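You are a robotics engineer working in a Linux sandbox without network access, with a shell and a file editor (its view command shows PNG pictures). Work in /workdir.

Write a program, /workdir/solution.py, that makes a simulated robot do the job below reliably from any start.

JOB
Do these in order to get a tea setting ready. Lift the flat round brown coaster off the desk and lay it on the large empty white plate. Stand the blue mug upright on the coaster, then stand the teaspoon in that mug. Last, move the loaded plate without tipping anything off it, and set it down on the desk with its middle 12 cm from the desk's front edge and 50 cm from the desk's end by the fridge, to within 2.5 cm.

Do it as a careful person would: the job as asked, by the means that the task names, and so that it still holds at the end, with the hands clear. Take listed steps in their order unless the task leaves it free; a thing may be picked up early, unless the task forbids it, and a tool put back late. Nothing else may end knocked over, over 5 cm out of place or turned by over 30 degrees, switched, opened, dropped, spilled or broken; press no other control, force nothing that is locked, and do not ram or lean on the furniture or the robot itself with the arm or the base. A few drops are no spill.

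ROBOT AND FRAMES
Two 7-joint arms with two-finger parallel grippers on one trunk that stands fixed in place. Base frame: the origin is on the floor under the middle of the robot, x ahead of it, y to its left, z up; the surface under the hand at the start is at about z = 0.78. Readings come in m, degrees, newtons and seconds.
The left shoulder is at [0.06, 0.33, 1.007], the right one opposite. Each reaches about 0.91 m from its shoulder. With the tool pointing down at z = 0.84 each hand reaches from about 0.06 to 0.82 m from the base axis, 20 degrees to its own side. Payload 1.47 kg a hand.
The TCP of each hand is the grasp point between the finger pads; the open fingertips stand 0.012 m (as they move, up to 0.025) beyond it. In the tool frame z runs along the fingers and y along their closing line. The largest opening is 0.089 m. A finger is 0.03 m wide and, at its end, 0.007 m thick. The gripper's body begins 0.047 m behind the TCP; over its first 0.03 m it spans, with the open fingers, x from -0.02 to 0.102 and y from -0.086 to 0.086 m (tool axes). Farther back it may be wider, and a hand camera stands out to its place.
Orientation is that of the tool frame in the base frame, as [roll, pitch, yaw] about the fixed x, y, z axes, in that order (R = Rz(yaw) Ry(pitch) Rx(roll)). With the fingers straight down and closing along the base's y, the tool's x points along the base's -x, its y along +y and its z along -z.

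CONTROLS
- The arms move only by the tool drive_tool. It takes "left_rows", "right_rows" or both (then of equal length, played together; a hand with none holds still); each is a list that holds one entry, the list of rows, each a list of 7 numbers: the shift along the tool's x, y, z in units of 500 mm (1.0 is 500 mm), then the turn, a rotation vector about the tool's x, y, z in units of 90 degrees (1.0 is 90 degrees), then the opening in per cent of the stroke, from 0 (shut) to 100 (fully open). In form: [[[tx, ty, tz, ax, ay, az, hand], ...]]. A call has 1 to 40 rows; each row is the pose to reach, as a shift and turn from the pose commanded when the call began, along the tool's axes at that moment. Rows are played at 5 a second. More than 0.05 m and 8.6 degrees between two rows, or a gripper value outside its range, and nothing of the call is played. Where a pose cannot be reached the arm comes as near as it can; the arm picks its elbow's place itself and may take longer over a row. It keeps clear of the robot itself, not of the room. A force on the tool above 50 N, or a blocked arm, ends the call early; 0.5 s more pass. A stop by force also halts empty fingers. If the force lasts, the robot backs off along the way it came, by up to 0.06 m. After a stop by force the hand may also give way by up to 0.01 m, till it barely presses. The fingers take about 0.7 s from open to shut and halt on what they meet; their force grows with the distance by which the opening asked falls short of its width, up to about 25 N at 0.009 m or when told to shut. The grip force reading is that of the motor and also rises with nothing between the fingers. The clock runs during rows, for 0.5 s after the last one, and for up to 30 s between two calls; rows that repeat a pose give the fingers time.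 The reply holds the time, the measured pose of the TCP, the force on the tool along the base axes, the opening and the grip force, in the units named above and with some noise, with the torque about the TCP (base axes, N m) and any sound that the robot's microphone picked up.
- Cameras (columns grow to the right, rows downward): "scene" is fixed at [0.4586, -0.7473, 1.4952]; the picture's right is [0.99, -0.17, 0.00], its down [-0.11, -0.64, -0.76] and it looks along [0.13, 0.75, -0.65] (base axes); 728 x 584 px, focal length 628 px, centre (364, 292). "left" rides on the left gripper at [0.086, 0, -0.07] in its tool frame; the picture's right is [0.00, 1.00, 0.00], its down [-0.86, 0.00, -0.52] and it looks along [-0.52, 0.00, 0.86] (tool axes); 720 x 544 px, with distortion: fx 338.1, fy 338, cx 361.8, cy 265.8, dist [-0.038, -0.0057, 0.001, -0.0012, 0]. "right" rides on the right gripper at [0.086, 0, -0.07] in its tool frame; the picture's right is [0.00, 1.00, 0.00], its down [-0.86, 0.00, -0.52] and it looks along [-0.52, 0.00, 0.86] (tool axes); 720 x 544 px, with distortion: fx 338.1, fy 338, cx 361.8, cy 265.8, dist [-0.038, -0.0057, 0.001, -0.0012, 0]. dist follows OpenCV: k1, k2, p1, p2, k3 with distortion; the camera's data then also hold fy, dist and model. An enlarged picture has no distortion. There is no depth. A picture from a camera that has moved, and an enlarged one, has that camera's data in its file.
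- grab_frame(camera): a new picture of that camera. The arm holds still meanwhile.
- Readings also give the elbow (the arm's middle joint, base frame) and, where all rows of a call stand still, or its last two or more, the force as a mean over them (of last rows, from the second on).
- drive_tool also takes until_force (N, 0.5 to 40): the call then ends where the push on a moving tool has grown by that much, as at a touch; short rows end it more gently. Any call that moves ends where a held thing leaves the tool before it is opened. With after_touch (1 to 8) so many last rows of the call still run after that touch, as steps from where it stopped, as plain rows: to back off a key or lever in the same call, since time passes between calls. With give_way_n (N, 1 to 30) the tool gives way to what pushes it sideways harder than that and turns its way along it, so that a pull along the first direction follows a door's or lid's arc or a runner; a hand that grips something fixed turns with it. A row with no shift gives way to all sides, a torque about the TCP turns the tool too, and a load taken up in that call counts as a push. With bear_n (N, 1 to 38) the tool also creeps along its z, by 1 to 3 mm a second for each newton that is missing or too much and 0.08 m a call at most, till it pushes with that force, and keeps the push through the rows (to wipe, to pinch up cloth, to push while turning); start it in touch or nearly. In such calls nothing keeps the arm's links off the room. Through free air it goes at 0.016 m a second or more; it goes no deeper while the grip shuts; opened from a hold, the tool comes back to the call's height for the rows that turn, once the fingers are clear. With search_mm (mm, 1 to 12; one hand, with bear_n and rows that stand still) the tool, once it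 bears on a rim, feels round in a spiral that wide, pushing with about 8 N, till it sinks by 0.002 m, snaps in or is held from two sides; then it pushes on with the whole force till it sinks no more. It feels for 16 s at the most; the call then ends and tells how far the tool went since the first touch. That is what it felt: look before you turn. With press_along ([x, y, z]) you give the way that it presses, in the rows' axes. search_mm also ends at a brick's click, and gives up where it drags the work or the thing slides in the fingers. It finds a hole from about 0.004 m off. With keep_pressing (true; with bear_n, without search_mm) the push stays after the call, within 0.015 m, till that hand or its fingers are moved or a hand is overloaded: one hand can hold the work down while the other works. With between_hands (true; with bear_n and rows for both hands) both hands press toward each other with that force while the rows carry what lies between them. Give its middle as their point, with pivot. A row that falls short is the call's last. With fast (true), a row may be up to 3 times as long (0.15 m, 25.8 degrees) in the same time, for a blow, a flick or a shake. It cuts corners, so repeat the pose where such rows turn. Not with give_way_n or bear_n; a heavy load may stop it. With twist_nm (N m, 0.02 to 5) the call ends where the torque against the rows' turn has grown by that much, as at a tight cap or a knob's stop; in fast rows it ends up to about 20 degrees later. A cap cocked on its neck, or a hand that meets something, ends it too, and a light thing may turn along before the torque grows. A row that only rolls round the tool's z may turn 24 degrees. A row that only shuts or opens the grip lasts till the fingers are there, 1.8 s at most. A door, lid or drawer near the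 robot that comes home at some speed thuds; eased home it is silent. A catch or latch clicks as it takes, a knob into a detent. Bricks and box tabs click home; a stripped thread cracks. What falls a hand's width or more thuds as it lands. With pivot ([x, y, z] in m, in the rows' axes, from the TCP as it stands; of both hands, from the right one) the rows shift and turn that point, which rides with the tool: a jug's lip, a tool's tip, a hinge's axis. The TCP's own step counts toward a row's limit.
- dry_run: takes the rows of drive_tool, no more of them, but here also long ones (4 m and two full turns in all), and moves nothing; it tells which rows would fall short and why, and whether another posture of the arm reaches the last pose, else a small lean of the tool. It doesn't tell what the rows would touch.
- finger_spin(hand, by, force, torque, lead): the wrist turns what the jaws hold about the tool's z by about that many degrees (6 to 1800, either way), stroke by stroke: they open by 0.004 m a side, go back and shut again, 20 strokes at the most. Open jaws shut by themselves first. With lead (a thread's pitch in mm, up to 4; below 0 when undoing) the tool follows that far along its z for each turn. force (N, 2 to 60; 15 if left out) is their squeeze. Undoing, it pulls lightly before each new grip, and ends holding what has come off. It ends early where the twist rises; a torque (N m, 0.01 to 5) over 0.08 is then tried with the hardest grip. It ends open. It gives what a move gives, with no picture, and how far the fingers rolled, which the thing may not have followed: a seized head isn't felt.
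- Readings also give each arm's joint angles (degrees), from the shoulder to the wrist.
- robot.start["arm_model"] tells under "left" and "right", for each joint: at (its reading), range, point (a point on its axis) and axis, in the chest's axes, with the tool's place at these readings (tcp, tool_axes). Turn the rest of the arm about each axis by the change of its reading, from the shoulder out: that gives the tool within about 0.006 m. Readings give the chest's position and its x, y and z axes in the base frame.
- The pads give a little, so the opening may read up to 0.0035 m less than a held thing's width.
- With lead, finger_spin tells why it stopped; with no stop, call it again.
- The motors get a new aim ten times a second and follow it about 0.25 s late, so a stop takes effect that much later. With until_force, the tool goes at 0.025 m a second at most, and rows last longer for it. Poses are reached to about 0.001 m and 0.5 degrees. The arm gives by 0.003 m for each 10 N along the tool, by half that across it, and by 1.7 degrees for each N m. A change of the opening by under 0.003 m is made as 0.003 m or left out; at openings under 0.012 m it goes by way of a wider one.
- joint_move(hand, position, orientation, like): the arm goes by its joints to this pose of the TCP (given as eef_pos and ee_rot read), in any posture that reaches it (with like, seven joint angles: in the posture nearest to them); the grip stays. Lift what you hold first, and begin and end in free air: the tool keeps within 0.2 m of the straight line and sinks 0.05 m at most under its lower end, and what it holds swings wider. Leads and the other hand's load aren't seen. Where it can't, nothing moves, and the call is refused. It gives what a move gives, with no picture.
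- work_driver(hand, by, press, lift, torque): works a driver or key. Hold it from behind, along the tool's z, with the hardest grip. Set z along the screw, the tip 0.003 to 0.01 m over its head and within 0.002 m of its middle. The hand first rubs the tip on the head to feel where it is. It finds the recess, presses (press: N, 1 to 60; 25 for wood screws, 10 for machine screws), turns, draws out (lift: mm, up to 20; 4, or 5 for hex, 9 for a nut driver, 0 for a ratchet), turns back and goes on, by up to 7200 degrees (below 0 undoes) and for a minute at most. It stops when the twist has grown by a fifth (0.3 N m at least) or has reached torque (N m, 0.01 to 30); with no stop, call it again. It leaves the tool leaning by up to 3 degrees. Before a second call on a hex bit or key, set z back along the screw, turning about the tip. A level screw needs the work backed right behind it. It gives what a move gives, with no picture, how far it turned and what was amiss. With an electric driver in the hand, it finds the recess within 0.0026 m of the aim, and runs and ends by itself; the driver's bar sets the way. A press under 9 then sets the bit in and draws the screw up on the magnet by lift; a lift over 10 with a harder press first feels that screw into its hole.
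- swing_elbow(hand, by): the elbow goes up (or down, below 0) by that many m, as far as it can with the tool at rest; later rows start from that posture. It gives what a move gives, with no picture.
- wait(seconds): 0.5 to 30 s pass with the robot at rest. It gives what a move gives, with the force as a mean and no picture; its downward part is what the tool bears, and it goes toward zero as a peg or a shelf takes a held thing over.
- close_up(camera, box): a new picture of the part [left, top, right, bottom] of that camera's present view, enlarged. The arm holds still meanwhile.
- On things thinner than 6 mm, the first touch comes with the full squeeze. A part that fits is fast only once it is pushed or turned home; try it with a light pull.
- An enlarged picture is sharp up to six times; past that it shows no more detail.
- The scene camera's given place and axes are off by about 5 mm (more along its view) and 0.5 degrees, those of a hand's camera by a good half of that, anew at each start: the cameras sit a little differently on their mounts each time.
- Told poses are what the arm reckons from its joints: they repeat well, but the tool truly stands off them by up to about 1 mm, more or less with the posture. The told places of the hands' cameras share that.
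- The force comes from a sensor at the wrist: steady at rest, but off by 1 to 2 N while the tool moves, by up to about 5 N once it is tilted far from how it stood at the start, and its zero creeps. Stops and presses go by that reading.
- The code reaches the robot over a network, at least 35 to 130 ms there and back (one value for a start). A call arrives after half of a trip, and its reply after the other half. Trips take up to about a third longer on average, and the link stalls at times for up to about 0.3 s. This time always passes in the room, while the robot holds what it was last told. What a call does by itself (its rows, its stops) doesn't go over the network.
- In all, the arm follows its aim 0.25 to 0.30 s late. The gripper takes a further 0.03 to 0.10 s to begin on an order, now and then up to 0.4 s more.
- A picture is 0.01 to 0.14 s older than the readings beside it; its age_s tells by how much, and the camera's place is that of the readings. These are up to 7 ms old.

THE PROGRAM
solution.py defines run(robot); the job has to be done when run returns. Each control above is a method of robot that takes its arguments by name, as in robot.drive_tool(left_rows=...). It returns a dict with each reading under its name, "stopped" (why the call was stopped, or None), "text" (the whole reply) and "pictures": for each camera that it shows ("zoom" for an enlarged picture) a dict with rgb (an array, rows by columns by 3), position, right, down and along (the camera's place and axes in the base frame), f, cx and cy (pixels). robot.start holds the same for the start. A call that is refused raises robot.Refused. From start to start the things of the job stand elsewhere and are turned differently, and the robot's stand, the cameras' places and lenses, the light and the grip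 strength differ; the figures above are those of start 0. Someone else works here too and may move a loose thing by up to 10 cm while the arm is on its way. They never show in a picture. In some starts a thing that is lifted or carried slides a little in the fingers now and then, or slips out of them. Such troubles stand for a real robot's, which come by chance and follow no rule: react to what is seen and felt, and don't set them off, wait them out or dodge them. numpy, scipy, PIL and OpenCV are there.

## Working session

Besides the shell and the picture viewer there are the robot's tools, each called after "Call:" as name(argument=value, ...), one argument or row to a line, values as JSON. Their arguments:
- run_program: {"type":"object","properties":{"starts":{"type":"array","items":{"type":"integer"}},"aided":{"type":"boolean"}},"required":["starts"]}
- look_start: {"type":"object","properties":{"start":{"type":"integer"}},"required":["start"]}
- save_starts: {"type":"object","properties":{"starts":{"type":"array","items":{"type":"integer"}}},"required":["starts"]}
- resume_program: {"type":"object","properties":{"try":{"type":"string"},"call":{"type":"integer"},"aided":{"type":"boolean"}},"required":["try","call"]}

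Start 0 reads:
time_s: 0.0
left_eef_pos: [0.3565, 0.1631, 1.1864]
left_ee_rot: [-180.0, 0.0, 180.0]
left_ft_force: [0.0, 0.0, 0.0]
left_wrist_torque: [0.0, 0.0, 0.0]
left_opening: 0.0888
left_grip_force: 0.1
left_joint angles: [54.3, -23.3, -17.4, 101.9, -6.9, 100.3, -143.0]
left_elbow: [0.032, 0.396, 1.2961]
right_eef_pos: [0.3689, -0.1318, 1.1516]
right_ee_rot: [180.0, 0.0, 180.0]
right_ft_force: [0.0, 0.0, 0.0]
right_wrist_torque: [0.0, 0.0, 0.0]
right_opening: 0.0888
right_grip_force: 0.1
right_joint angles: [61.0, -21.0, -21.4, 105.6, -7.5, 94.0, -139.6]
right_elbow: [0.048, -0.3911, 1.2981]
chest position: [-0.0, -0.0001, 1.0069]
chest axes: [[1.0, -0.0002, 0.0], [0.0002, 1.0, 0.0], [0.0, 0.0, 1.0]]
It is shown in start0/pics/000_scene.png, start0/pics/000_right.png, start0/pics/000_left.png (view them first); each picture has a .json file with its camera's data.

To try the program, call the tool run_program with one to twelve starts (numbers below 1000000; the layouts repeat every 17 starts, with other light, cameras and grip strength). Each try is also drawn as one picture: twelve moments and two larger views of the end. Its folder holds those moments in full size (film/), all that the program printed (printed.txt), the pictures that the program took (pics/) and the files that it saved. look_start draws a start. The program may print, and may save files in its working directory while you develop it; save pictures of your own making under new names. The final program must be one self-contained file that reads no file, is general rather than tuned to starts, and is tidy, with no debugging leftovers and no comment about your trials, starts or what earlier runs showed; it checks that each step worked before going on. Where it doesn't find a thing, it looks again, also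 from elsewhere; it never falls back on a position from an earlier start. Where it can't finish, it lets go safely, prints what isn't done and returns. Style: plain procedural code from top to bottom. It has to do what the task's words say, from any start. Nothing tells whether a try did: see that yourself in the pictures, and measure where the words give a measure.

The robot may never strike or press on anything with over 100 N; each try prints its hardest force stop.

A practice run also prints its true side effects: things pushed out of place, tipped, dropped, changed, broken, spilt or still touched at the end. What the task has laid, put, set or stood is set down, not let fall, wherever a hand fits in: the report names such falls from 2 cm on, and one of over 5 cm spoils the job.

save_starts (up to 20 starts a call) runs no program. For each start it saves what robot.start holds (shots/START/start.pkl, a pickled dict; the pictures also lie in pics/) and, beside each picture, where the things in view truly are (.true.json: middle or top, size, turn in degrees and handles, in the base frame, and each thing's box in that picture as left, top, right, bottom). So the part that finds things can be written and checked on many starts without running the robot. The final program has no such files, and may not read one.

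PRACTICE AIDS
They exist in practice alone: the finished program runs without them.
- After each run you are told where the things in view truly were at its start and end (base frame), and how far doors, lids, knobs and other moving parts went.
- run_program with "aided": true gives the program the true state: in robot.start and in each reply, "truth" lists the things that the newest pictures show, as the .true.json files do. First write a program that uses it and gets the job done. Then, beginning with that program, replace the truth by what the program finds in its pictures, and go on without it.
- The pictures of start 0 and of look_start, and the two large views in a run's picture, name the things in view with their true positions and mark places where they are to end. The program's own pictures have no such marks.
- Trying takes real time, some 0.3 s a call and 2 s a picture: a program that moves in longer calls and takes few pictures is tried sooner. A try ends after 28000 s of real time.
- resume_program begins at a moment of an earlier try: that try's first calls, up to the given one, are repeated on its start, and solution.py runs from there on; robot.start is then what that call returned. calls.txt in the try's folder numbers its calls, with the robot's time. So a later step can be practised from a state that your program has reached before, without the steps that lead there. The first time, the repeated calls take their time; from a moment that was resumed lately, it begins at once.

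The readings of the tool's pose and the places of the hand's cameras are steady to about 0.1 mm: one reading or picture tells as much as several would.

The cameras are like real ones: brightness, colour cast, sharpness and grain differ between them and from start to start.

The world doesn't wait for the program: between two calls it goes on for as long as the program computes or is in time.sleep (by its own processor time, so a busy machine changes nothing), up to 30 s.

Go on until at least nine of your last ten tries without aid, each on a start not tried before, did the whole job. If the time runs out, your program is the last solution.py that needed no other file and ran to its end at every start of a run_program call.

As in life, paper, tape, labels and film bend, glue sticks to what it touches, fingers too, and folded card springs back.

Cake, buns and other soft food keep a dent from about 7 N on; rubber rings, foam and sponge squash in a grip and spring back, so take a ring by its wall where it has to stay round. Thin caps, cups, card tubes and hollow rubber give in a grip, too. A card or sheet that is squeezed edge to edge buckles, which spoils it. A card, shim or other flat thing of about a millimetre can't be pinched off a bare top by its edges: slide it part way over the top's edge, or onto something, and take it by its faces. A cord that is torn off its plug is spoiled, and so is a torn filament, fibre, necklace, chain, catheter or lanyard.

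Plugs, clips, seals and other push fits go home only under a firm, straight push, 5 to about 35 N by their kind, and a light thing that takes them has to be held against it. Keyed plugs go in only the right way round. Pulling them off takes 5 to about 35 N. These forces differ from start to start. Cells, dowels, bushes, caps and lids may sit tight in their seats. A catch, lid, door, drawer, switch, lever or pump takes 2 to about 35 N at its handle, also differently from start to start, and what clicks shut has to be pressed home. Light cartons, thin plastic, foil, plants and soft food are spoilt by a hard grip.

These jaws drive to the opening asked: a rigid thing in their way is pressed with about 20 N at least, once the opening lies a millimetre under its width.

```bash
cd /workdir; ls -laR . | head -50; cat start0/pics/*.json; nproc; free -g; python3 -c "import cv2, numpy, scipy; print(cv2.__version__, numpy.__version__, scipy.__version__)"; pip list 2>/dev/null
```

```text
.:
total 16
drwxr-xr-x  4 agent agent 4096 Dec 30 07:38 .
drwxr-xr-x 22 root  root  4096 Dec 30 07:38 ..
drwxr-xr-x  2 agent agent 4096 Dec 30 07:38 pics
drwxr-xr-x  3 agent agent 4096 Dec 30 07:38 start0

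./pics:
total 8
drwxr-xr-x 2 agent agent 4096 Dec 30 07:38 .
drwxr-xr-x 4 agent agent 4096 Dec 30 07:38 ..

./start0:
total 12
drwxr-xr-x 3 agent agent 4096 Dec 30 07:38 .
drwxr-xr-x 4 agent agent 4096 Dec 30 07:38 ..
drwxr-xr-x 2 agent agent 4096 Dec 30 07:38 pics

./start0/pics:
total 1400
drwxr-xr-x 2 agent agent   4096 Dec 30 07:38 .
drwxr-xr-x 3 agent agent   4096 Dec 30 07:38 ..
-rw-r--r-- 1 agent agent    273 Jan  1  1970 000_left.json
-rw-r--r-- 1 agent agent 473628 Jan  1  1970 000_left.png
-rw-r--r-- 1 agent agent    273 Jan  1  1970 000_right.json
-rw-r--r-- 1 agent agent 395344 Jan  1  1970 000_right.png
-rw-r--r-- 1 agent agent    197 Jan  1  1970 000_scene.json
-rw-r--r-- 1 agent agent 538853 Jan  1  1970 000_scene.png
{"position": [0.2703, 0.1639, 1.255], "right": [-0.0005, 1.0, 0.0013], "down": [0.8561, -0.0003, 0.5167], "along": [0.5167, 0.0014, -0.8561], "f": 338.1, "cx": 361.8, "cy": 265.8, "fy": 338.0, "dist": [-0.038, -0.0057, 0.001, -0.0012, 0], "model": "radial", "age_s": 0.018}{"position": [0.2817, -0.1336, 1.2196], "right": [-0.0003, 1.0, 0.0009], "down": [0.856, -0.0002, 0.5171], "along": [0.5171, 0.0009, -0.856], "f": 338.1, "cx": 361.8, "cy": 265.8, "fy": 338.0, "dist": [-0.038, -0.0057, 0.001, -0.0012, 0], "model": "radial", "age_s": 0.046}{"position": [0.4586, -0.7473, 1.4952], "right": [0.9856, -0.169, 0.0], "down": [-0.1092, -0.6369, -0.7631], "along": [0.129, 0.7522, -0.6462], "f": 628.2, "cx": 364.0, "cy": 292.0, "age_s": 0.096}2
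               total        used        free      shared  buff/cache   available
Mem:               3           0           3           0           0           3
Swap:              0           0           0
4.12.0 2.3.5 1.16.1
```

View /workdir/start0/pics/000_scene.png

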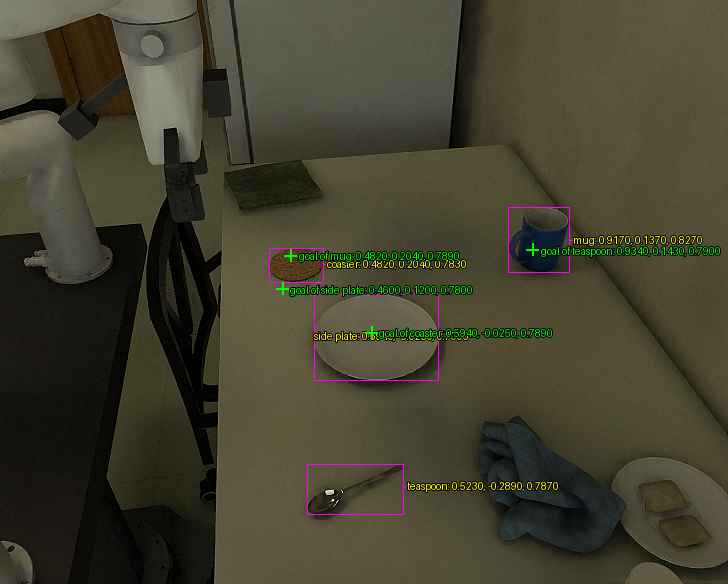

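View /workdir/start0/pics/000_right.png

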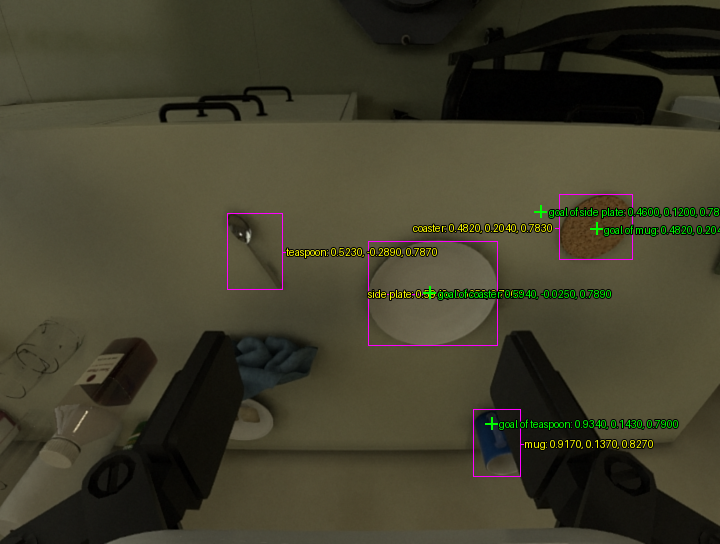

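View /workdir/start0/pics/000_left.png

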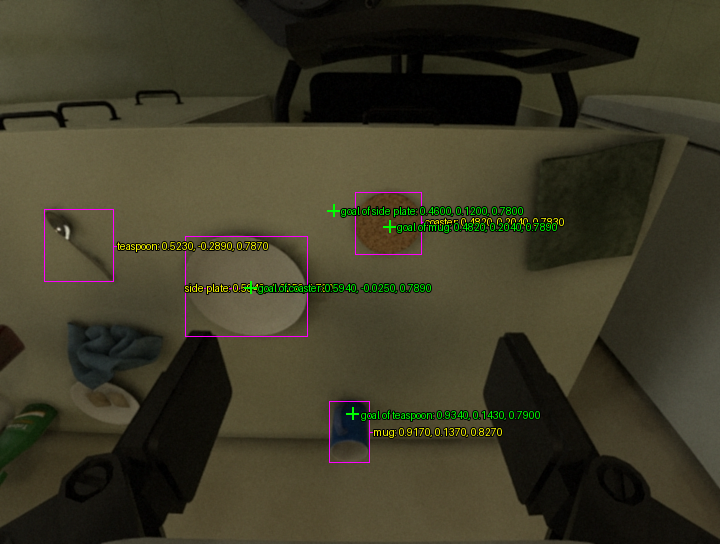

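Call:
save_starts(
  starts=[0,1,2,3,4,5,6,7,8,9,10,11,12,13,14,15,16],
)

```text
shots/0: start.pkl, pics/000_scene.true.json, pics/000_right.true.json, pics/000_left.true.json
shots/1: start.pkl, pics/000_scene.true.json, pics/000_right.true.json, pics/000_left.true.json
shots/2: start.pkl, pics/000_scene.true.json, pics/000_right.true.json, pics/000_left.true.json
shots/3: start.pkl, pics/000_scene.true.json, pics/000_right.true.json, pics/000_left.true.json
shots/4: start.pkl, pics/000_scene.true.json, pics/000_right.true.json, pics/000_left.true.json
shots/5: start.pkl, pics/000_scene.true.json, pics/000_right.true.json, pics/000_left.true.json
shots/6: start.pkl, pics/000_scene.true.json, pics/000_right.true.json, pics/000_left.true.json
shots/7: start.pkl, pics/000_scene.true.json, pics/000_right.true.json, pics/000_left.true.json
shots/8: start.pkl, pics/000_scene.true.json, pics/000_right.true.json, pics/000_left.true.json
shots/9: start.pkl, pics/000_scene.true.json, pics/000_right.true.json, pics/000_left.true.json
shots/10: start.pkl, pics/000_scene.true.json, pics/000_right.true.json, pics/000_left.true.json
shots/11: start.pkl, pics/000_scene.true.json, pics/000_right.true.json, pics/000_left.true.json
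shots/12: start.pkl, pics/000_scene.true.json, pics/000_right.true.json, pics/000_left.true.json
shots/13: start.pkl, pics/000_scene.true.json, pics/000_right.true.json, pics/000_left.true.json
shots/14: start.pkl, pics/000_scene.true.json, pics/000_right.true.json, pics/000_left.true.json
shots/15: start.pkl, pics/000_scene.true.json, pics/000_right.true.json, pics/000_left.true.json
shots/16: start.pkl, pics/000_scene.true.json, pics/000_right.true.json, pics/000_left.true.json
```

```bash
cd /workdir; ls shots/0 shots/0/pics; cat shots/0/pics/*.true.json; python3 -c "
import pickle
s=pickle.load(open('shots/0/start.pkl','rb'))
for k,v in s.items():
    if k=='pictures':
        for c,p in v.items(): print(c,{a:(b if a!='rgb' else b.shape) for a,b in p.items()})
    else: print(k,v)
"
```

```text
shots/0:
pics
start.pkl

shots/0/pics:
000_left.json
000_left.png
000_left.true.json
000_right.json
000_right.png
000_right.true.json
000_scene.json
000_scene.png
000_scene.true.json
{"time_s": 0.0, "things": [{"name": "coaster", "centre": [0.482, 0.204, 0.783], "size": [0.1, 0.1, 0.006], "yaw": -38.0, "tilt": 0, "foot_top_z": [0.78, 0.786], "box": [355, 192, 421, 254]}, {"name": "side plate", "centre": [0.594, -0.025, 0.79], "size": [0.2, 0.197, 0.02], "yaw": 81.0, "tilt": 0, "foot_top_z": [0.78, 0.8], "box": [185, 236, 307, 336]}, {"name": "mug", "centre": [0.917, 0.137, 0.827], "size": [0.116, 0.078, 0.095], "yaw": -160.0, "tilt": 0, "foot_top_z": [0.78, 0.875], "handles": [[0.867, 0.118, 0.835]], "box": [329, 401, 369, 462]}, {"name": "teaspoon", "centre": [0.523, -0.289, 0.787], "size": [0.14, 0.029, 0.014], "yaw": -159.0, "tilt": 0, "foot_top_z": [0.78, 0.794], "handles": [[0.541, -0.282, 0.787]], "box": [44, 209, 113, 281]}, {"name": "desk top fridge end", "top": [0.69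, 0.21, 0.78], "size": [0.74, 0.66], "yaw": -90.0}]}{"time_s": 0.0, "things": [{"name": "coaster", "centre": [0.482, 0.204, 0.783], "size": [0.1, 0.1, 0.006], "yaw": -38.0, "tilt": 0, "foot_top_z": [0.78, 0.786], "box": [559, 194, 632, 259]}, {"name": "side plate", "centre": [0.594, -0.025, 0.79], "size": [0.2, 0.197, 0.02], "yaw": 81.0, "tilt": 0, "foot_top_z": [0.78, 0.8], "box": [368, 241, 497, 345]}, {"name": "mug", "centre": [0.917, 0.137, 0.827], "size": [0.116, 0.078, 0.095], "yaw": -160.0, "tilt": 0, "foot_top_z": [0.78, 0.875], "handles": [[0.867, 0.118, 0.835]], "box": [473, 409, 520, 476]}, {"name": "teaspoon", "centre": [0.523, -0.289, 0.787], "size": [0.14, 0.029, 0.014], "yaw": -159.0, "tilt": 0, "foot_top_z": [0.78, 0.794], "handles": [[0.541, -0.282, 0.787]], "box": [227, 213, 282, 289]}, {"name": "desk top fridge end", "top": [0.69, 0.21, 0.78], "size": [0.74, 0.66], "yaw": -90.0}]}{"time_s": 0.0, "things": [{"name": "coaster", "centre": [0.482, 0.204, 0.783], "size": [0.1, 0.1, 0.006], "yaw": -38.0, "tilt": 0, "foot_top_z": [0.78, 0.786], "box": [269, 248, 323, 282]}, {"name": "side plate", "centre": [0.594, -0.025, 0.79], "size": [0.2, 0.197, 0.02], "yaw": 81.0, "tilt": 0, "foot_top_z": [0.78, 0.8], "box": [314, 294, 438, 380]}, {"name": "mug", "centre": [0.917, 0.137, 0.827], "size": [0.116, 0.078, 0.095], "yaw": -160.0, "tilt": 0, "foot_top_z": [0.78, 0.875], "handles": [[0.867, 0.118, 0.835]], "box": [508, 207, 569, 272]}, {"name": "teaspoon", "centre": [0.523, -0.289, 0.787], "size": [0.14, 0.029, 0.014], "yaw": -159.0, "tilt": 0, "foot_top_z": [0.78, 0.794], "handles": [[0.541, -0.282, 0.787]], "box": [307, 464, 403, 514]}, {"name": "desk top fridge end", "top": [0.69, 0.21, 0.78], "size": [0.74, 0.66], "yaw": -90.0}]}stopped None
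text time_s: 0.0
left_eef_pos: [0.3565, 0.1631, 1.1864]
left_ee_rot: [-180.0, 0.0, 180.0]
left_ft_force: [0.0, 0.0, 0.0]
left_wrist_torque: [0.0, 0.0, 0.0]
left_opening: 0.0888
left_grip_force: 0.1
left_joint angles: [54.3, -23.3, -17.4, 101.9, -6.9, 100.3, -143.0]
left_elbow: [0.032, 0.396, 1.2961]
right_eef_pos: [0.3689, -0.1318, 1.1516]
right_ee_rot: [180.0, 0.0, 180.0]
right_ft_force: [0.0, 0.0, 0.0]
right_wrist_torque: [0.0, 0.0, 0.0]
right_opening: 0.0888
right_grip_force: 0.1
right_joint angles: [61.0, -21.0, -21.4, 105.6, -7.5, 94.0, -139.6]
right_elbow: [0.048, -0.3911, 1.2981]
chest position: [-0.0, -0.0001, 1.0069]
chest axes: [[1.0, -0.0002, 0.0], [0.0002, 1.0, 0.0], [0.0, 0.0, 1.0]]
time_s 0.0
left_eef_pos [0.3565, 0.1631, 1.1864]
left_ee_rot [-180.0, 0.0, 180.0]
left_ft_force [0.0, 0.0, 0.0]
left_wrist_torque [0.0, 0.0, 0.0]
left_opening 0.0888
left_grip_force 0.1
left_joint angles [54.3, -23.3, -17.4, 101.9, -6.9, 100.3, -143.0]
left_elbow [0.032, 0.396, 1.2961]
right_eef_pos [0.3689, -0.1318, 1.1516]
right_ee_rot [180.0, 0.0, 180.0]
right_ft_force [0.0, 0.0, 0.0]
right_wrist_torque [0.0, 0.0, 0.0]
right_opening 0.0888
right_grip_force 0.1
right_joint angles [61.0, -21.0, -21.4, 105.6, -7.5, 94.0, -139.6]
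right_elbow [0.048, -0.3911, 1.2981]
chest position [-0.0, -0.0001, 1.0069]
chest axes [[1.0, -0.0002, 0.0], [0.0002, 1.0, 0.0], [0.0, 0.0, 1.0]]
scene {'position': array([ 0.4586, -0.7473,  1.4952]), 'right': array([ 0.9856, -0.169 ,  0.    ]), 'down': array([-0.1092, -0.6369, -0.7631]), 'along': array([ 0.129 ,  0.7522, -0.6462]), 'f': 628.2, 'cx': 364.0, 'cy': 292.0, 'age_s': 0.096, 'rgb': (584, 728, 3)}
right {'position': array([ 0.2817, -0.1336,  1.2196]), 'right': array([-3.e-04,  1.e+00,  9.e-04]), 'down': array([ 8.560e-01, -2.000e-04,  5.171e-01]), 'along': array([ 0.5171,  0.0009, -0.856 ]), 'f': 338.1, 'cx': 361.8, 'cy': 265.8, 'fy': 338.0, 'dist': array([-0.038 , -0.0057,  0.001 , -0.0012,  0.    ]), 'model': 'radial', 'age_s': 0.046, 'rgb': (544, 720, 3)}
left {'position': array([0.2703, 0.1639, 1.255 ]), 'right': array([-5.0e-04,  1.0e+00,  1.3e-03]), 'down': array([ 8.561e-01, -3.000e-04,  5.167e-01]), 'along': array([ 0.5167,  0.0014, -0.8561]), 'f': 338.1, 'cx': 361.8, 'cy': 265.8, 'fy': 338.0, 'dist': array([-0.038 , -0.0057,  0.001 , -0.0012,  0.    ]), 'model': 'radial', 'age_s': 0.018, 'rgb': (544, 720, 3)}
arm_model {'left': {'at': [54.34, -23.3, -17.41, 101.94, -6.91, 100.34, -142.97], 'range': [[-175.0, 175.0], [-116.0, 118.0], [-175.0, 175.0], [-3.0, 181.0], [-175.0, 175.0], [-95.0, 178.0], [-175.0, 175.0]], 'point': [[0.06, 0.33, 0.0], [0.06, 0.33, 0.0], [-0.0076, 0.4242, 0.2691], [0.032, 0.3959, 0.2889], [0.2956, 0.2087, 0.426], [0.2956, 0.2087, 0.426], [0.3563, 0.163, 0.329]], 'axis': [[0.0, 0.0, -1.0], [0.8125, 0.5829, 0.0], [0.2306, -0.3214, -0.9185], [0.6152, 0.7795, -0.1183], [-0.7853, 0.5926, -0.1792], [0.6023, 0.7983, 0.0001], [0.0002, -0.0002, 1.0]], 'slides': [False, False, False, False, False, False, False], 'tcp': [0.3562, 0.163, 0.1792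], 'tool_axes': [[-1.0, 0.0001, 0.0002], [0.0001, 1.0, 0.0002], [-0.0002, 0.0002, -1.0]]}, 'right': {'at': [60.97, -20.97, -21.38, 105.63, -7.54, 93.96, -139.61], 'range': [[-175.0, 175.0], [-116.0, 118.0], [-175.0, 175.0], [-3.0, 181.0], [-175.0, 175.0], [-95.0, 178.0], [-175.0, 175.0]], 'point': [[0.06, -0.33, 0.0], [0.06, -0.33, 0.0], [0.0091, -0.4217, 0.2736], [0.048, -0.3911, 0.2911], [0.3108, -0.1809, 0.3915], [0.3108, -0.1809, 0.3915], [0.3688, -0.1317, 0.2945]], 'axis': [[0.0, 0.0, 1.0], [-0.8744, 0.4853, 0.0], [-0.1736, -0.3129, 0.9338], [-0.649, 0.7495, 0.1305], [0.7601, 0.6461, 0.0694], [-0.6476, 0.762, -0.0004], [0.0005, -0.0002, -1.0]], 'slides': [False, False, False, False, False, False, False], 'tcp': [0.3689, -0.1318, 0.1447], 'tool_axes': [[-1.0, 0.0004, -0.0005], [0.0004, 1.0, -0.0002], [0.0005, -0.0002, -1.0]]}}
```

```bash
cd /workdir; mkdir -p dev; cat > dev/ov.py <<'E'
import pickle, json, numpy as np, cv2, glob
from PIL import Image
for cam in ['scene','left','right']:
    ims=[]
    for i in range(17):
        s=pickle.load(open(f'shots/{i}/start.pkl','rb'))
        im=s['pictures'][cam]['rgb'].copy()
        im=cv2.resize(im,(728,584) if cam=='scene' else (720,544))
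        cv2.putText(im,str(i),(10,30),0,1,(255,255,0),2)
        ims.append(im)
    ims.append(np.zeros_like(ims[0]))
    for k in range(3):
        sub=ims[6*k:6*k+6]
        Image.fromarray(np.vstack([np.hstack(sub[:3]),np.hstack(sub[3:])])).save(f'dev/{cam}{k}.png')
for i in range(17):
    s=pickle.load(open(f'shots/{i}/start.pkl','rb'))
    T={}
    for cam in ['scene','left','right']:
        for t in json.load(open(f'shots/{i}/pics/000_{cam}.true.json'))['things']:
            T[t['name']]=t
    print('---',i,s['left_eef_pos'],s['right_eef_pos'],s['pictures']['scene']['position'],s['pictures']['scene']['along'],s['pictures']['scene']['f'],s['pictures']['left']['f'],s['chest position'])
    for n,t in T.items(): print('  ',n,{k:v for k,v in t.items() if k not in('name','box')})
E
python3 dev/ov.py
```

```text
--- 0 [0.3565, 0.1631, 1.1864] [0.3689, -0.1318, 1.1516] [ 0.4586 -0.7473  1.4952] [ 0.129   0.7522 -0.6462] 628.2 338.1 [-0.0, -0.0001, 1.0069]
   coaster {'centre': [0.482, 0.204, 0.783], 'size': [0.1, 0.1, 0.006], 'yaw': -38.0, 'tilt': 0, 'foot_top_z': [0.78, 0.786]}
   side plate {'centre': [0.594, -0.025, 0.79], 'size': [0.2, 0.197, 0.02], 'yaw': 81.0, 'tilt': 0, 'foot_top_z': [0.78, 0.8]}
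   mug {'centre': [0.917, 0.137, 0.827], 'size': [0.116, 0.078, 0.095], 'yaw': -160.0, 'tilt': 0, 'foot_top_z': [0.78, 0.875], 'handles': [[0.867, 0.118, 0.835]]}
   teaspoon {'centre': [0.523, -0.289, 0.787], 'size': [0.14, 0.029, 0.014], 'yaw': -159.0, 'tilt': 0, 'foot_top_z': [0.78, 0.794], 'handles': [[0.541, -0.282, 0.787]]}
   desk top fridge end {'top': [0.69, 0.21, 0.78], 'size': [0.74, 0.66], 'yaw': -90.0}
--- 1 [0.3948, 0.2412, 1.0968] [0.3825, -0.0815, 1.1762] [ 0.3531 -0.6944  1.5445] [ 0.2242  0.7092 -0.6684] 652.9 338.1 [0.0001, -0.0001, 1.0068]
   coaster {'centre': [0.547, 0.369, 0.783], 'size': [0.1, 0.1, 0.006], 'yaw': -44.0, 'tilt': 0, 'foot_top_z': [0.78, 0.786]}
   side plate {'centre': [0.526, 0.059, 0.79], 'size': [0.2, 0.197, 0.02], 'yaw': -170.0, 'tilt': 0, 'foot_top_z': [0.78, 0.8]}
   mug {'centre': [0.727, 0.079, 0.827], 'size': [0.116, 0.078, 0.095], 'yaw': 144.0, 'tilt': 0, 'foot_top_z': [0.78, 0.875], 'handles': [[0.683, 0.111, 0.835]]}
   teaspoon {'centre': [0.489, -0.272, 0.787], 'size': [0.14, 0.029, 0.014], 'yaw': -42.0, 'tilt': 0, 'foot_top_z': [0.78, 0.794], 'handles': [[0.474, -0.259, 0.787]]}
   desk top fridge end {'top': [0.69, 0.26, 0.78], 'size': [0.74, 0.66], 'yaw': -90.0}
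   green rag {'centre': [0.453, 0.559, 0.787], 'corners': [[0.558, 0.49, 0.784], [0.525, 0.653, 0.783], [0.347, 0.631, 0.783], [0.381, 0.462, 0.791]], 'top_z': 0.793, 'own_corners': [[0.347, 0.631, 0.783], [0.349, 0.616, 0.79], [0.526, 0.65, 0.79], [0.525, 0.653, 0.783]], 'lies_open': 0.53}
--- 2 [0.3865, 0.2547, 1.1088] [0.3789, -0.0978, 1.1218] [ 0.762  -0.4762  1.7812] [-0.1985  0.4593 -0.8658] 622.6 338.1 [0.0002, -0.0, 1.0069]
   coaster {'centre': [0.464, 0.274, 0.783], 'size': [0.1, 0.1, 0.006], 'yaw': 6.0, 'tilt': 0, 'foot_top_z': [0.78, 0.786]}
   side plate {'centre': [0.486, 0.008, 0.79], 'size': [0.2, 0.197, 0.02], 'yaw': 82.0, 'tilt': 0, 'foot_top_z': [0.78, 0.8]}
   mug {'centre': [0.913, 0.317, 0.827], 'size': [0.116, 0.078, 0.095], 'yaw': 19.0, 'tilt': 0, 'foot_top_z': [0.78, 0.875], 'handles': [[0.964, 0.334, 0.835]]}
   teaspoon {'centre': [0.547, -0.304, 0.787], 'size': [0.14, 0.029, 0.014], 'yaw': 79.0, 'tilt': 0, 'foot_top_z': [0.78, 0.794], 'handles': [[0.543, -0.323, 0.787]]}
   desk top fridge end {'top': [0.69, 0.26, 0.78], 'size': [0.74, 0.66], 'yaw': -90.0}
   green rag {'centre': [0.453, 0.559, 0.787], 'corners': [[0.558, 0.49, 0.784], [0.525, 0.653, 0.783], [0.347, 0.631, 0.783], [0.381, 0.462, 0.791]], 'top_z': 0.793, 'own_corners': [[0.347, 0.631, 0.783], [0.349, 0.616, 0.79], [0.526, 0.65, 0.79], [0.525, 0.653, 0.783]], 'lies_open': 0.53}
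--- 3 [0.3516, 0.1725, 1.0949] [0.3512, -0.1723, 1.1009] [ 0.8143 -1.1422  1.7442] [-0.1337  0.7522 -0.6452] 802.3 338.1 [-0.0001, 0.0, 1.007]
   coaster {'centre': [0.495, 0.188, 0.783], 'size': [0.1, 0.1, 0.006], 'yaw': -59.0, 'tilt': 0, 'foot_top_z': [0.78, 0.786]}
   side plate {'centre': [0.585, -0.082, 0.79], 'size': [0.2, 0.197, 0.02], 'yaw': -171.0, 'tilt': 0, 'foot_top_z': [0.78, 0.8]}
   mug {'centre': [0.824, 0.156, 0.827], 'size': [0.116, 0.078, 0.095], 'yaw': -13.0, 'tilt': 0, 'foot_top_z': [0.78, 0.875], 'handles': [[0.877, 0.144, 0.835]]}
   teaspoon {'centre': [0.65, -0.508, 0.787], 'size': [0.14, 0.029, 0.014], 'yaw': -8.0, 'tilt': 0, 'foot_top_z': [0.78, 0.794], 'handles': [[0.631, -0.505, 0.787]]}
   desk top fridge end {'top': [0.69, 0.16, 0.78], 'size': [0.74, 0.66], 'yaw': -90.0}
   green rag {'centre': [0.453, 0.459, 0.787], 'corners': [[0.558, 0.39, 0.784], [0.525, 0.553, 0.783], [0.347, 0.531, 0.783], [0.381, 0.362, 0.791]], 'top_z': 0.793, 'own_corners': [[0.347, 0.531, 0.783], [0.349, 0.516, 0.79], [0.526, 0.55, 0.79], [0.525, 0.553, 0.783]], 'lies_open': 0.53}
--- 4 [0.3386, 0.1968, 1.1903] [0.3757, -0.1105, 1.1139] [0.8702 0.5932 1.875 ] [-0.2881 -0.4976 -0.8182] 595.7 338.1 [-0.0, 0.0, 1.007]
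   coaster {'centre': [0.536, 0.283, 0.783], 'size': [0.1, 0.1, 0.006], 'yaw': 141.0, 'tilt': 0, 'foot_top_z': [0.78, 0.786]}
   side plate {'centre': [0.428, -0.131, 0.79], 'size': [0.2, 0.197, 0.02], 'yaw': 86.0, 'tilt': 0, 'foot_top_z': [0.78, 0.8]}
   mug {'centre': [0.722, 0.2, 0.827], 'size': [0.116, 0.078, 0.095], 'yaw': -134.0, 'tilt': 0, 'foot_top_z': [0.78, 0.875], 'handles': [[0.684, 0.162, 0.835]]}
   teaspoon {'centre': [0.485, -0.456, 0.787], 'size': [0.14, 0.029, 0.014], 'yaw': -88.0, 'tilt': 0, 'foot_top_z': [0.78, 0.794], 'handles': [[0.484, -0.437, 0.787]]}
   desk top fridge end {'top': [0.69, 0.21, 0.78], 'size': [0.74, 0.66], 'yaw': -90.0}
--- 5 [0.3871, 0.2535, 1.0917] [0.3806, -0.0917, 1.1556] [ 0.7543 -0.7521  2.0209] [-0.1692  0.5517 -0.8167] 802.3 338.1 [-0.0001, -0.0002, 1.0069]
   coaster {'centre': [0.575, 0.21, 0.783], 'size': [0.1, 0.1, 0.006], 'yaw': 61.0, 'tilt': 0, 'foot_top_z': [0.78, 0.786]}
   side plate {'centre': [0.576, -0.081, 0.79], 'size': [0.2, 0.197, 0.02], 'yaw': 2.0, 'tilt': 0, 'foot_top_z': [0.78, 0.8]}
   mug {'centre': [0.803, 0.191, 0.827], 'size': [0.116, 0.078, 0.095], 'yaw': -158.0, 'tilt': 0, 'foot_top_z': [0.78, 0.875], 'handles': [[0.754, 0.171, 0.835]]}
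   teaspoon {'centre': [0.445, -0.272, 0.787], 'size': [0.14, 0.029, 0.014], 'yaw': 31.0, 'tilt': 0, 'foot_top_z': [0.78, 0.794], 'handles': [[0.428, -0.282, 0.787]]}
   desk top fridge end {'top': [0.69, 0.21, 0.78], 'size': [0.74, 0.66], 'yaw': -90.0}
   green rag {'centre': [0.453, 0.509, 0.787], 'corners': [[0.558, 0.44, 0.784], [0.525, 0.603, 0.783], [0.346, 0.581, 0.783], [0.381, 0.412, 0.791]], 'top_z': 0.793, 'own_corners': [[0.346, 0.581, 0.783], [0.349, 0.566, 0.79], [0.526, 0.6, 0.79], [0.525, 0.603, 0.783]], 'lies_open': 0.53}
--- 6 [0.3351, 0.2026, 1.1297] [0.3775, -0.1037, 1.1636] [ 0.8338 -0.5261  1.6101] [-0.2893  0.577  -0.7638] 609.9 338.1 [0.0, 0.0001, 1.0071]
   coaster {'centre': [0.486, 0.264, 0.783], 'size': [0.1, 0.1, 0.006], 'yaw': 139.0, 'tilt': 0, 'foot_top_z': [0.78, 0.786]}
   side plate {'centre': [0.608, -0.02, 0.79], 'size': [0.2, 0.197, 0.02], 'yaw': 6.0, 'tilt': 0, 'foot_top_z': [0.78, 0.8]}
   mug {'centre': [0.79, 0.223, 0.827], 'size': [0.116, 0.078, 0.095], 'yaw': 42.0, 'tilt': 0, 'foot_top_z': [0.78, 0.875], 'handles': [[0.83, 0.259, 0.835]]}
   teaspoon {'centre': [0.597, -0.197, 0.787], 'size': [0.14, 0.029, 0.014], 'yaw': 165.0, 'tilt': 0, 'foot_top_z': [0.78, 0.794], 'handles': [[0.616, -0.202, 0.787]]}
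   desk top fridge end {'top': [0.69, 0.26, 0.78], 'size': [0.74, 0.66], 'yaw': -90.0}
--- 7 [0.3431, 0.1887, 1.1607] [0.3806, -0.0924, 1.165] [ 0.9773 -0.6229  1.5999] [-0.4087  0.5862 -0.6996] 597.1 338.1 [-0.0, 0.0001, 1.0069]
   coaster {'centre': [0.673, 0.167, 0.783], 'size': [0.1, 0.1, 0.006], 'yaw': 167.0, 'tilt': 0, 'foot_top_z': [0.78, 0.786]}
   side plate {'centre': [0.795, -0.017, 0.79], 'size': [0.2, 0.197, 0.02], 'yaw': -179.0, 'tilt': 0, 'foot_top_z': [0.78, 0.8]}
   mug {'centre': [0.934, 0.175, 0.827], 'size': [0.116, 0.078, 0.095], 'yaw': 90.0, 'tilt': 0, 'foot_top_z': [0.78, 0.875], 'handles': [[0.933, 0.229, 0.835]]}
   teaspoon {'centre': [0.492, -0.273, 0.787], 'size': [0.14, 0.029, 0.014], 'yaw': 41.0, 'tilt': 0, 'foot_top_z': [0.78, 0.794], 'handles': [[0.478, -0.286, 0.787]]}
   desk top fridge end {'top': [0.74, 0.26, 0.78], 'size': [0.74, 0.66], 'yaw': -90.0}
--- 8 [0.4122, 0.2105, 1.1331] [0.3735, -0.1181, 1.0979] [ 0.6791 -0.766   1.5913] [-0.1796  0.7013 -0.6899] 561.7 338.1 [-0.0001, 0.0001, 1.0067]
   coaster {'centre': [0.463, 0.182, 0.783], 'size': [0.1, 0.1, 0.006], 'yaw': -155.0, 'tilt': 0, 'foot_top_z': [0.78, 0.786]}
   side plate {'centre': [0.622, -0.034, 0.79], 'size': [0.2, 0.197, 0.02], 'yaw': -95.0, 'tilt': 0, 'foot_top_z': [0.78, 0.8]}
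   mug {'centre': [0.929, 0.256, 0.827], 'size': [0.116, 0.078, 0.095], 'yaw': -152.0, 'tilt': 0, 'foot_top_z': [0.78, 0.875], 'handles': [[0.882, 0.231, 0.835]]}
   teaspoon {'centre': [0.437, -0.323, 0.787], 'size': [0.14, 0.029, 0.014], 'yaw': -170.0, 'tilt': 0, 'foot_top_z': [0.78, 0.794], 'handles': [[0.456, -0.32, 0.787]]}
   desk top fridge end {'top': [0.69, 0.21, 0.78], 'size': [0.74, 0.66], 'yaw': -90.0}
--- 9 [0.3099, 0.6428, 1.1452] [0.3832, -0.079, 1.1866] [ 0.6721 -0.7554  1.6405] [-0.1849  0.679  -0.7105] 564.7 338.1 [-0.0001, 0.0002, 1.0072]
   coaster {'centre': [0.635, 0.304, 0.783], 'size': [0.1, 0.1, 0.006], 'yaw': -149.0, 'tilt': 0, 'foot_top_z': [0.78, 0.786]}
   side plate {'centre': [0.536, -0.048, 0.79], 'size': [0.2, 0.197, 0.02], 'yaw': 1.0, 'tilt': 0, 'foot_top_z': [0.78, 0.8]}
   mug {'centre': [0.744, 0.145, 0.827], 'size': [0.116, 0.078, 0.095], 'yaw': 88.0, 'tilt': 0, 'foot_top_z': [0.78, 0.875], 'handles': [[0.746, 0.198, 0.835]]}
   teaspoon {'centre': [0.398, -0.308, 0.787], 'size': [0.14, 0.029, 0.014], 'yaw': -127.0, 'tilt': 0, 'foot_top_z': [0.78, 0.794], 'handles': [[0.409, -0.292, 0.787]]}
   desk top fridge end {'top': [0.69, 0.21, 0.78], 'size': [0.74, 0.66], 'yaw': -90.0}
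   green rag {'centre': [0.453, 0.509, 0.787], 'corners': [[0.558, 0.44, 0.784], [0.525, 0.603, 0.783], [0.347, 0.581, 0.783], [0.381, 0.412, 0.791]], 'top_z': 0.793, 'own_corners': [[0.347, 0.581, 0.783], [0.349, 0.566, 0.79], [0.526, 0.6, 0.79], [0.525, 0.603, 0.783]], 'lies_open': 0.53}
--- 10 [0.401, 0.2324, 1.1052] [0.3607, -0.1521, 1.1375] [ 0.9036 -0.4983  1.8105] [-0.3771  0.3412 -0.861 ] 559.7 338.1 [-0.0002, -0.0002, 1.0069]
   coaster {'centre': [0.448, 0.234, 0.783], 'size': [0.1, 0.1, 0.006], 'yaw': -124.0, 'tilt': 0, 'foot_top_z': [0.78, 0.786]}
   side plate {'centre': [0.519, -0.07, 0.79], 'size': [0.2, 0.197, 0.02], 'yaw': -5.0, 'tilt': 0, 'foot_top_z': [0.78, 0.8]}
   mug {'centre': [0.829, 0.07, 0.827], 'size': [0.116, 0.078, 0.095], 'yaw': -122.0, 'tilt': 0, 'foot_top_z': [0.78, 0.875], 'handles': [[0.801, 0.024, 0.835]]}
   teaspoon {'centre': [0.504, -0.436, 0.787], 'size': [0.14, 0.029, 0.014], 'yaw': 25.0, 'tilt': 0, 'foot_top_z': [0.78, 0.794], 'handles': [[0.486, -0.444, 0.787]]}
   desk top fridge end {'top': [0.69, 0.21, 0.78], 'size': [0.74, 0.66], 'yaw': -90.0}
   green rag {'centre': [0.453, 0.509, 0.787], 'corners': [[0.558, 0.44, 0.784], [0.525, 0.603, 0.783], [0.347, 0.581, 0.783], [0.381, 0.412, 0.791]], 'top_z': 0.793, 'own_corners': [[0.347, 0.581, 0.783], [0.349, 0.566, 0.79], [0.526, 0.6, 0.79], [0.525, 0.603, 0.783]], 'lies_open': 0.53}
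--- 11 [0.3546, 0.298, 1.157] [0.3812, -0.0903, 1.1693] [ 0.8546 -0.6506  1.6822] [-0.3534  0.5664 -0.7445] 581.7 338.1 [0.0, -0.0001, 1.007]
   coaster {'centre': [0.44, 0.109, 0.783], 'size': [0.1, 0.1, 0.006], 'yaw': 8.0, 'tilt': 0, 'foot_top_z': [0.78, 0.786]}
   side plate {'centre': [0.676, 0.11, 0.79], 'size': [0.2, 0.197, 0.02], 'yaw': 95.0, 'tilt': 0, 'foot_top_z': [0.78, 0.8]}
   mug {'centre': [0.642, 0.345, 0.827], 'size': [0.116, 0.078, 0.095], 'yaw': -128.0, 'tilt': 0, 'foot_top_z': [0.78, 0.875], 'handles': [[0.61, 0.302, 0.835]]}
   teaspoon {'centre': [0.548, -0.374, 0.787], 'size': [0.14, 0.029, 0.014], 'yaw': -175.0, 'tilt': 0, 'foot_top_z': [0.78, 0.794], 'handles': [[0.567, -0.372, 0.787]]}
   desk top fridge end {'top': [0.69, 0.21, 0.78], 'size': [0.74, 0.66], 'yaw': -90.0}
   green rag {'centre': [0.453, 0.509, 0.787], 'corners': [[0.558, 0.44, 0.784], [0.525, 0.603, 0.783], [0.347, 0.581, 0.783], [0.381, 0.412, 0.791]], 'top_z': 0.793, 'own_corners': [[0.347, 0.581, 0.783], [0.349, 0.566, 0.79], [0.526, 0.6, 0.79], [0.525, 0.603, 0.783]], 'lies_open': 0.53}
--- 12 [0.3291, 0.2121, 1.139] [0.3761, -0.1081, 1.1143] [0.7823 0.8931 1.7353] [-0.1583 -0.6295 -0.7607] 647.2 338.1 [0.0001, 0.0001, 1.0069]
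   coaster {'centre': [0.431, 0.072, 0.783], 'size': [0.1, 0.1, 0.006], 'yaw': -150.0, 'tilt': 0, 'foot_top_z': [0.78, 0.786]}
   side plate {'centre': [0.736, -0.041, 0.79], 'size': [0.2, 0.197, 0.02], 'yaw': 82.0, 'tilt': 0, 'foot_top_z': [0.78, 0.8]}
   mug {'centre': [0.665, 0.273, 0.827], 'size': [0.116, 0.078, 0.095], 'yaw': -1.0, 'tilt': 0, 'foot_top_z': [0.78, 0.875], 'handles': [[0.719, 0.272, 0.835]]}
   teaspoon {'centre': [0.414, -0.153, 0.787], 'size': [0.14, 0.029, 0.014], 'yaw': -134.0, 'tilt': 0, 'foot_top_z': [0.78, 0.794], 'handles': [[0.427, -0.139, 0.787]]}
   desk top fridge end {'top': [0.69, 0.26, 0.78], 'size': [0.74, 0.66], 'yaw': -90.0}
--- 13 [0.3564, 0.162, 1.1915] [0.3729, -0.1198, 1.1552] [ 0.8165 -0.9022  1.5009] [-0.2786  0.7577 -0.5901] 604.2 338.1 [0.0001, 0.0001, 1.0069]
   coaster {'centre': [0.423, 0.014, 0.783], 'size': [0.1, 0.1, 0.006], 'yaw': -85.0, 'tilt': 0, 'foot_top_z': [0.78, 0.786]}
   side plate {'centre': [0.706, -0.049, 0.79], 'size': [0.2, 0.197, 0.02], 'yaw': 10.0, 'tilt': 0, 'foot_top_z': [0.78, 0.8]}
   mug {'centre': [0.594, 0.198, 0.827], 'size': [0.116, 0.078, 0.095], 'yaw': 5.0, 'tilt': 0, 'foot_top_z': [0.78, 0.875], 'handles': [[0.647, 0.203, 0.835]]}
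   teaspoon {'centre': [0.487, -0.458, 0.787], 'size': [0.14, 0.029, 0.014], 'yaw': 78.0, 'tilt': 0, 'foot_top_z': [0.78, 0.794], 'handles': [[0.483, -0.477, 0.787]]}
   desk top fridge end {'top': [0.69, 0.21, 0.78], 'size': [0.74, 0.66], 'yaw': -90.0}
--- 14 [0.3421, 0.1911, 1.1366] [0.3802, -0.0935, 1.1832] [ 0.7493 -0.9326  1.9372] [-0.1702  0.6476 -0.7428] 802.3 338.1 [0.0001, -0.0001, 1.0071]
   coaster {'centre': [0.464, 0.228, 0.783], 'size': [0.1, 0.1, 0.006], 'yaw': 28.0, 'tilt': 0, 'foot_top_z': [0.78, 0.786]}
   side plate {'centre': [0.571, -0.069, 0.79], 'size': [0.2, 0.197, 0.02], 'yaw': 174.0, 'tilt': 0, 'foot_top_z': [0.78, 0.8]}
   mug {'centre': [0.929, 0.173, 0.827], 'size': [0.116, 0.078, 0.095], 'yaw': -3.0, 'tilt': 0, 'foot_top_z': [0.78, 0.875], 'handles': [[0.982, 0.17, 0.835]]}
   teaspoon {'centre': [0.441, -0.305, 0.787], 'size': [0.14, 0.029, 0.014], 'yaw': -108.0, 'tilt': 0, 'foot_top_z': [0.78, 0.794], 'handles': [[0.447, -0.287, 0.787]]}
   desk top fridge end {'top': [0.69, 0.21, 0.78], 'size': [0.74, 0.66], 'yaw': -90.0}
--- 15 [0.3731, 0.1174, 1.1923] [0.3562, -0.1621, 1.1167] [ 0.876  -0.4229  1.8178] [-0.3393  0.2827 -0.8972] 545.0 338.1 [0.0001, 0.0002, 1.007]
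   coaster {'centre': [0.472, 0.152, 0.783], 'size': [0.1, 0.1, 0.006], 'yaw': 148.0, 'tilt': 0, 'foot_top_z': [0.78, 0.786]}
   side plate {'centre': [0.549, -0.159, 0.79], 'size': [0.2, 0.197, 0.02], 'yaw': -99.0, 'tilt': 0, 'foot_top_z': [0.78, 0.8]}
   mug {'centre': [0.828, -0.006, 0.827], 'size': [0.116, 0.078, 0.095], 'yaw': 164.0, 'tilt': 0, 'foot_top_z': [0.78, 0.875], 'handles': [[0.776, 0.008, 0.835]]}
   teaspoon {'centre': [0.482, -0.327, 0.787], 'size': [0.14, 0.029, 0.014], 'yaw': 18.0, 'tilt': 0, 'foot_top_z': [0.78, 0.794], 'handles': [[0.464, -0.333, 0.787]]}
   desk top fridge end {'top': [0.69, 0.21, 0.78], 'size': [0.74, 0.66], 'yaw': -90.0}
--- 16 [0.354, 0.1677, 1.1184] [0.3811, -0.0905, 1.1023] [0.2755 0.7785 1.6185] [ 0.1808 -0.6055 -0.775 ] 504.9 338.1 [0.0001, 0.0001, 1.007]
   coaster {'centre': [0.427, 0.333, 0.783], 'size': [0.1, 0.1, 0.006], 'yaw': -41.0, 'tilt': 0, 'foot_top_z': [0.78, 0.786]}
   side plate {'centre': [0.544, -0.013, 0.79], 'size': [0.2, 0.197, 0.02], 'yaw': 99.0, 'tilt': 0, 'foot_top_z': [0.78, 0.8]}
   mug {'centre': [0.758, 0.024, 0.827], 'size': [0.116, 0.078, 0.095], 'yaw': 15.0, 'tilt': 0, 'foot_top_z': [0.78, 0.875], 'handles': [[0.81, 0.038, 0.835]]}
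   teaspoon {'centre': [0.591, -0.285, 0.787], 'size': [0.14, 0.029, 0.014], 'yaw': 113.0, 'tilt': 0, 'foot_top_z': [0.78, 0.794], 'handles': [[0.599, -0.303, 0.787]]}
   desk top fridge end {'top': [0.69, 0.21, 0.78], 'size': [0.74, 0.66], 'yaw': -90.0}
```

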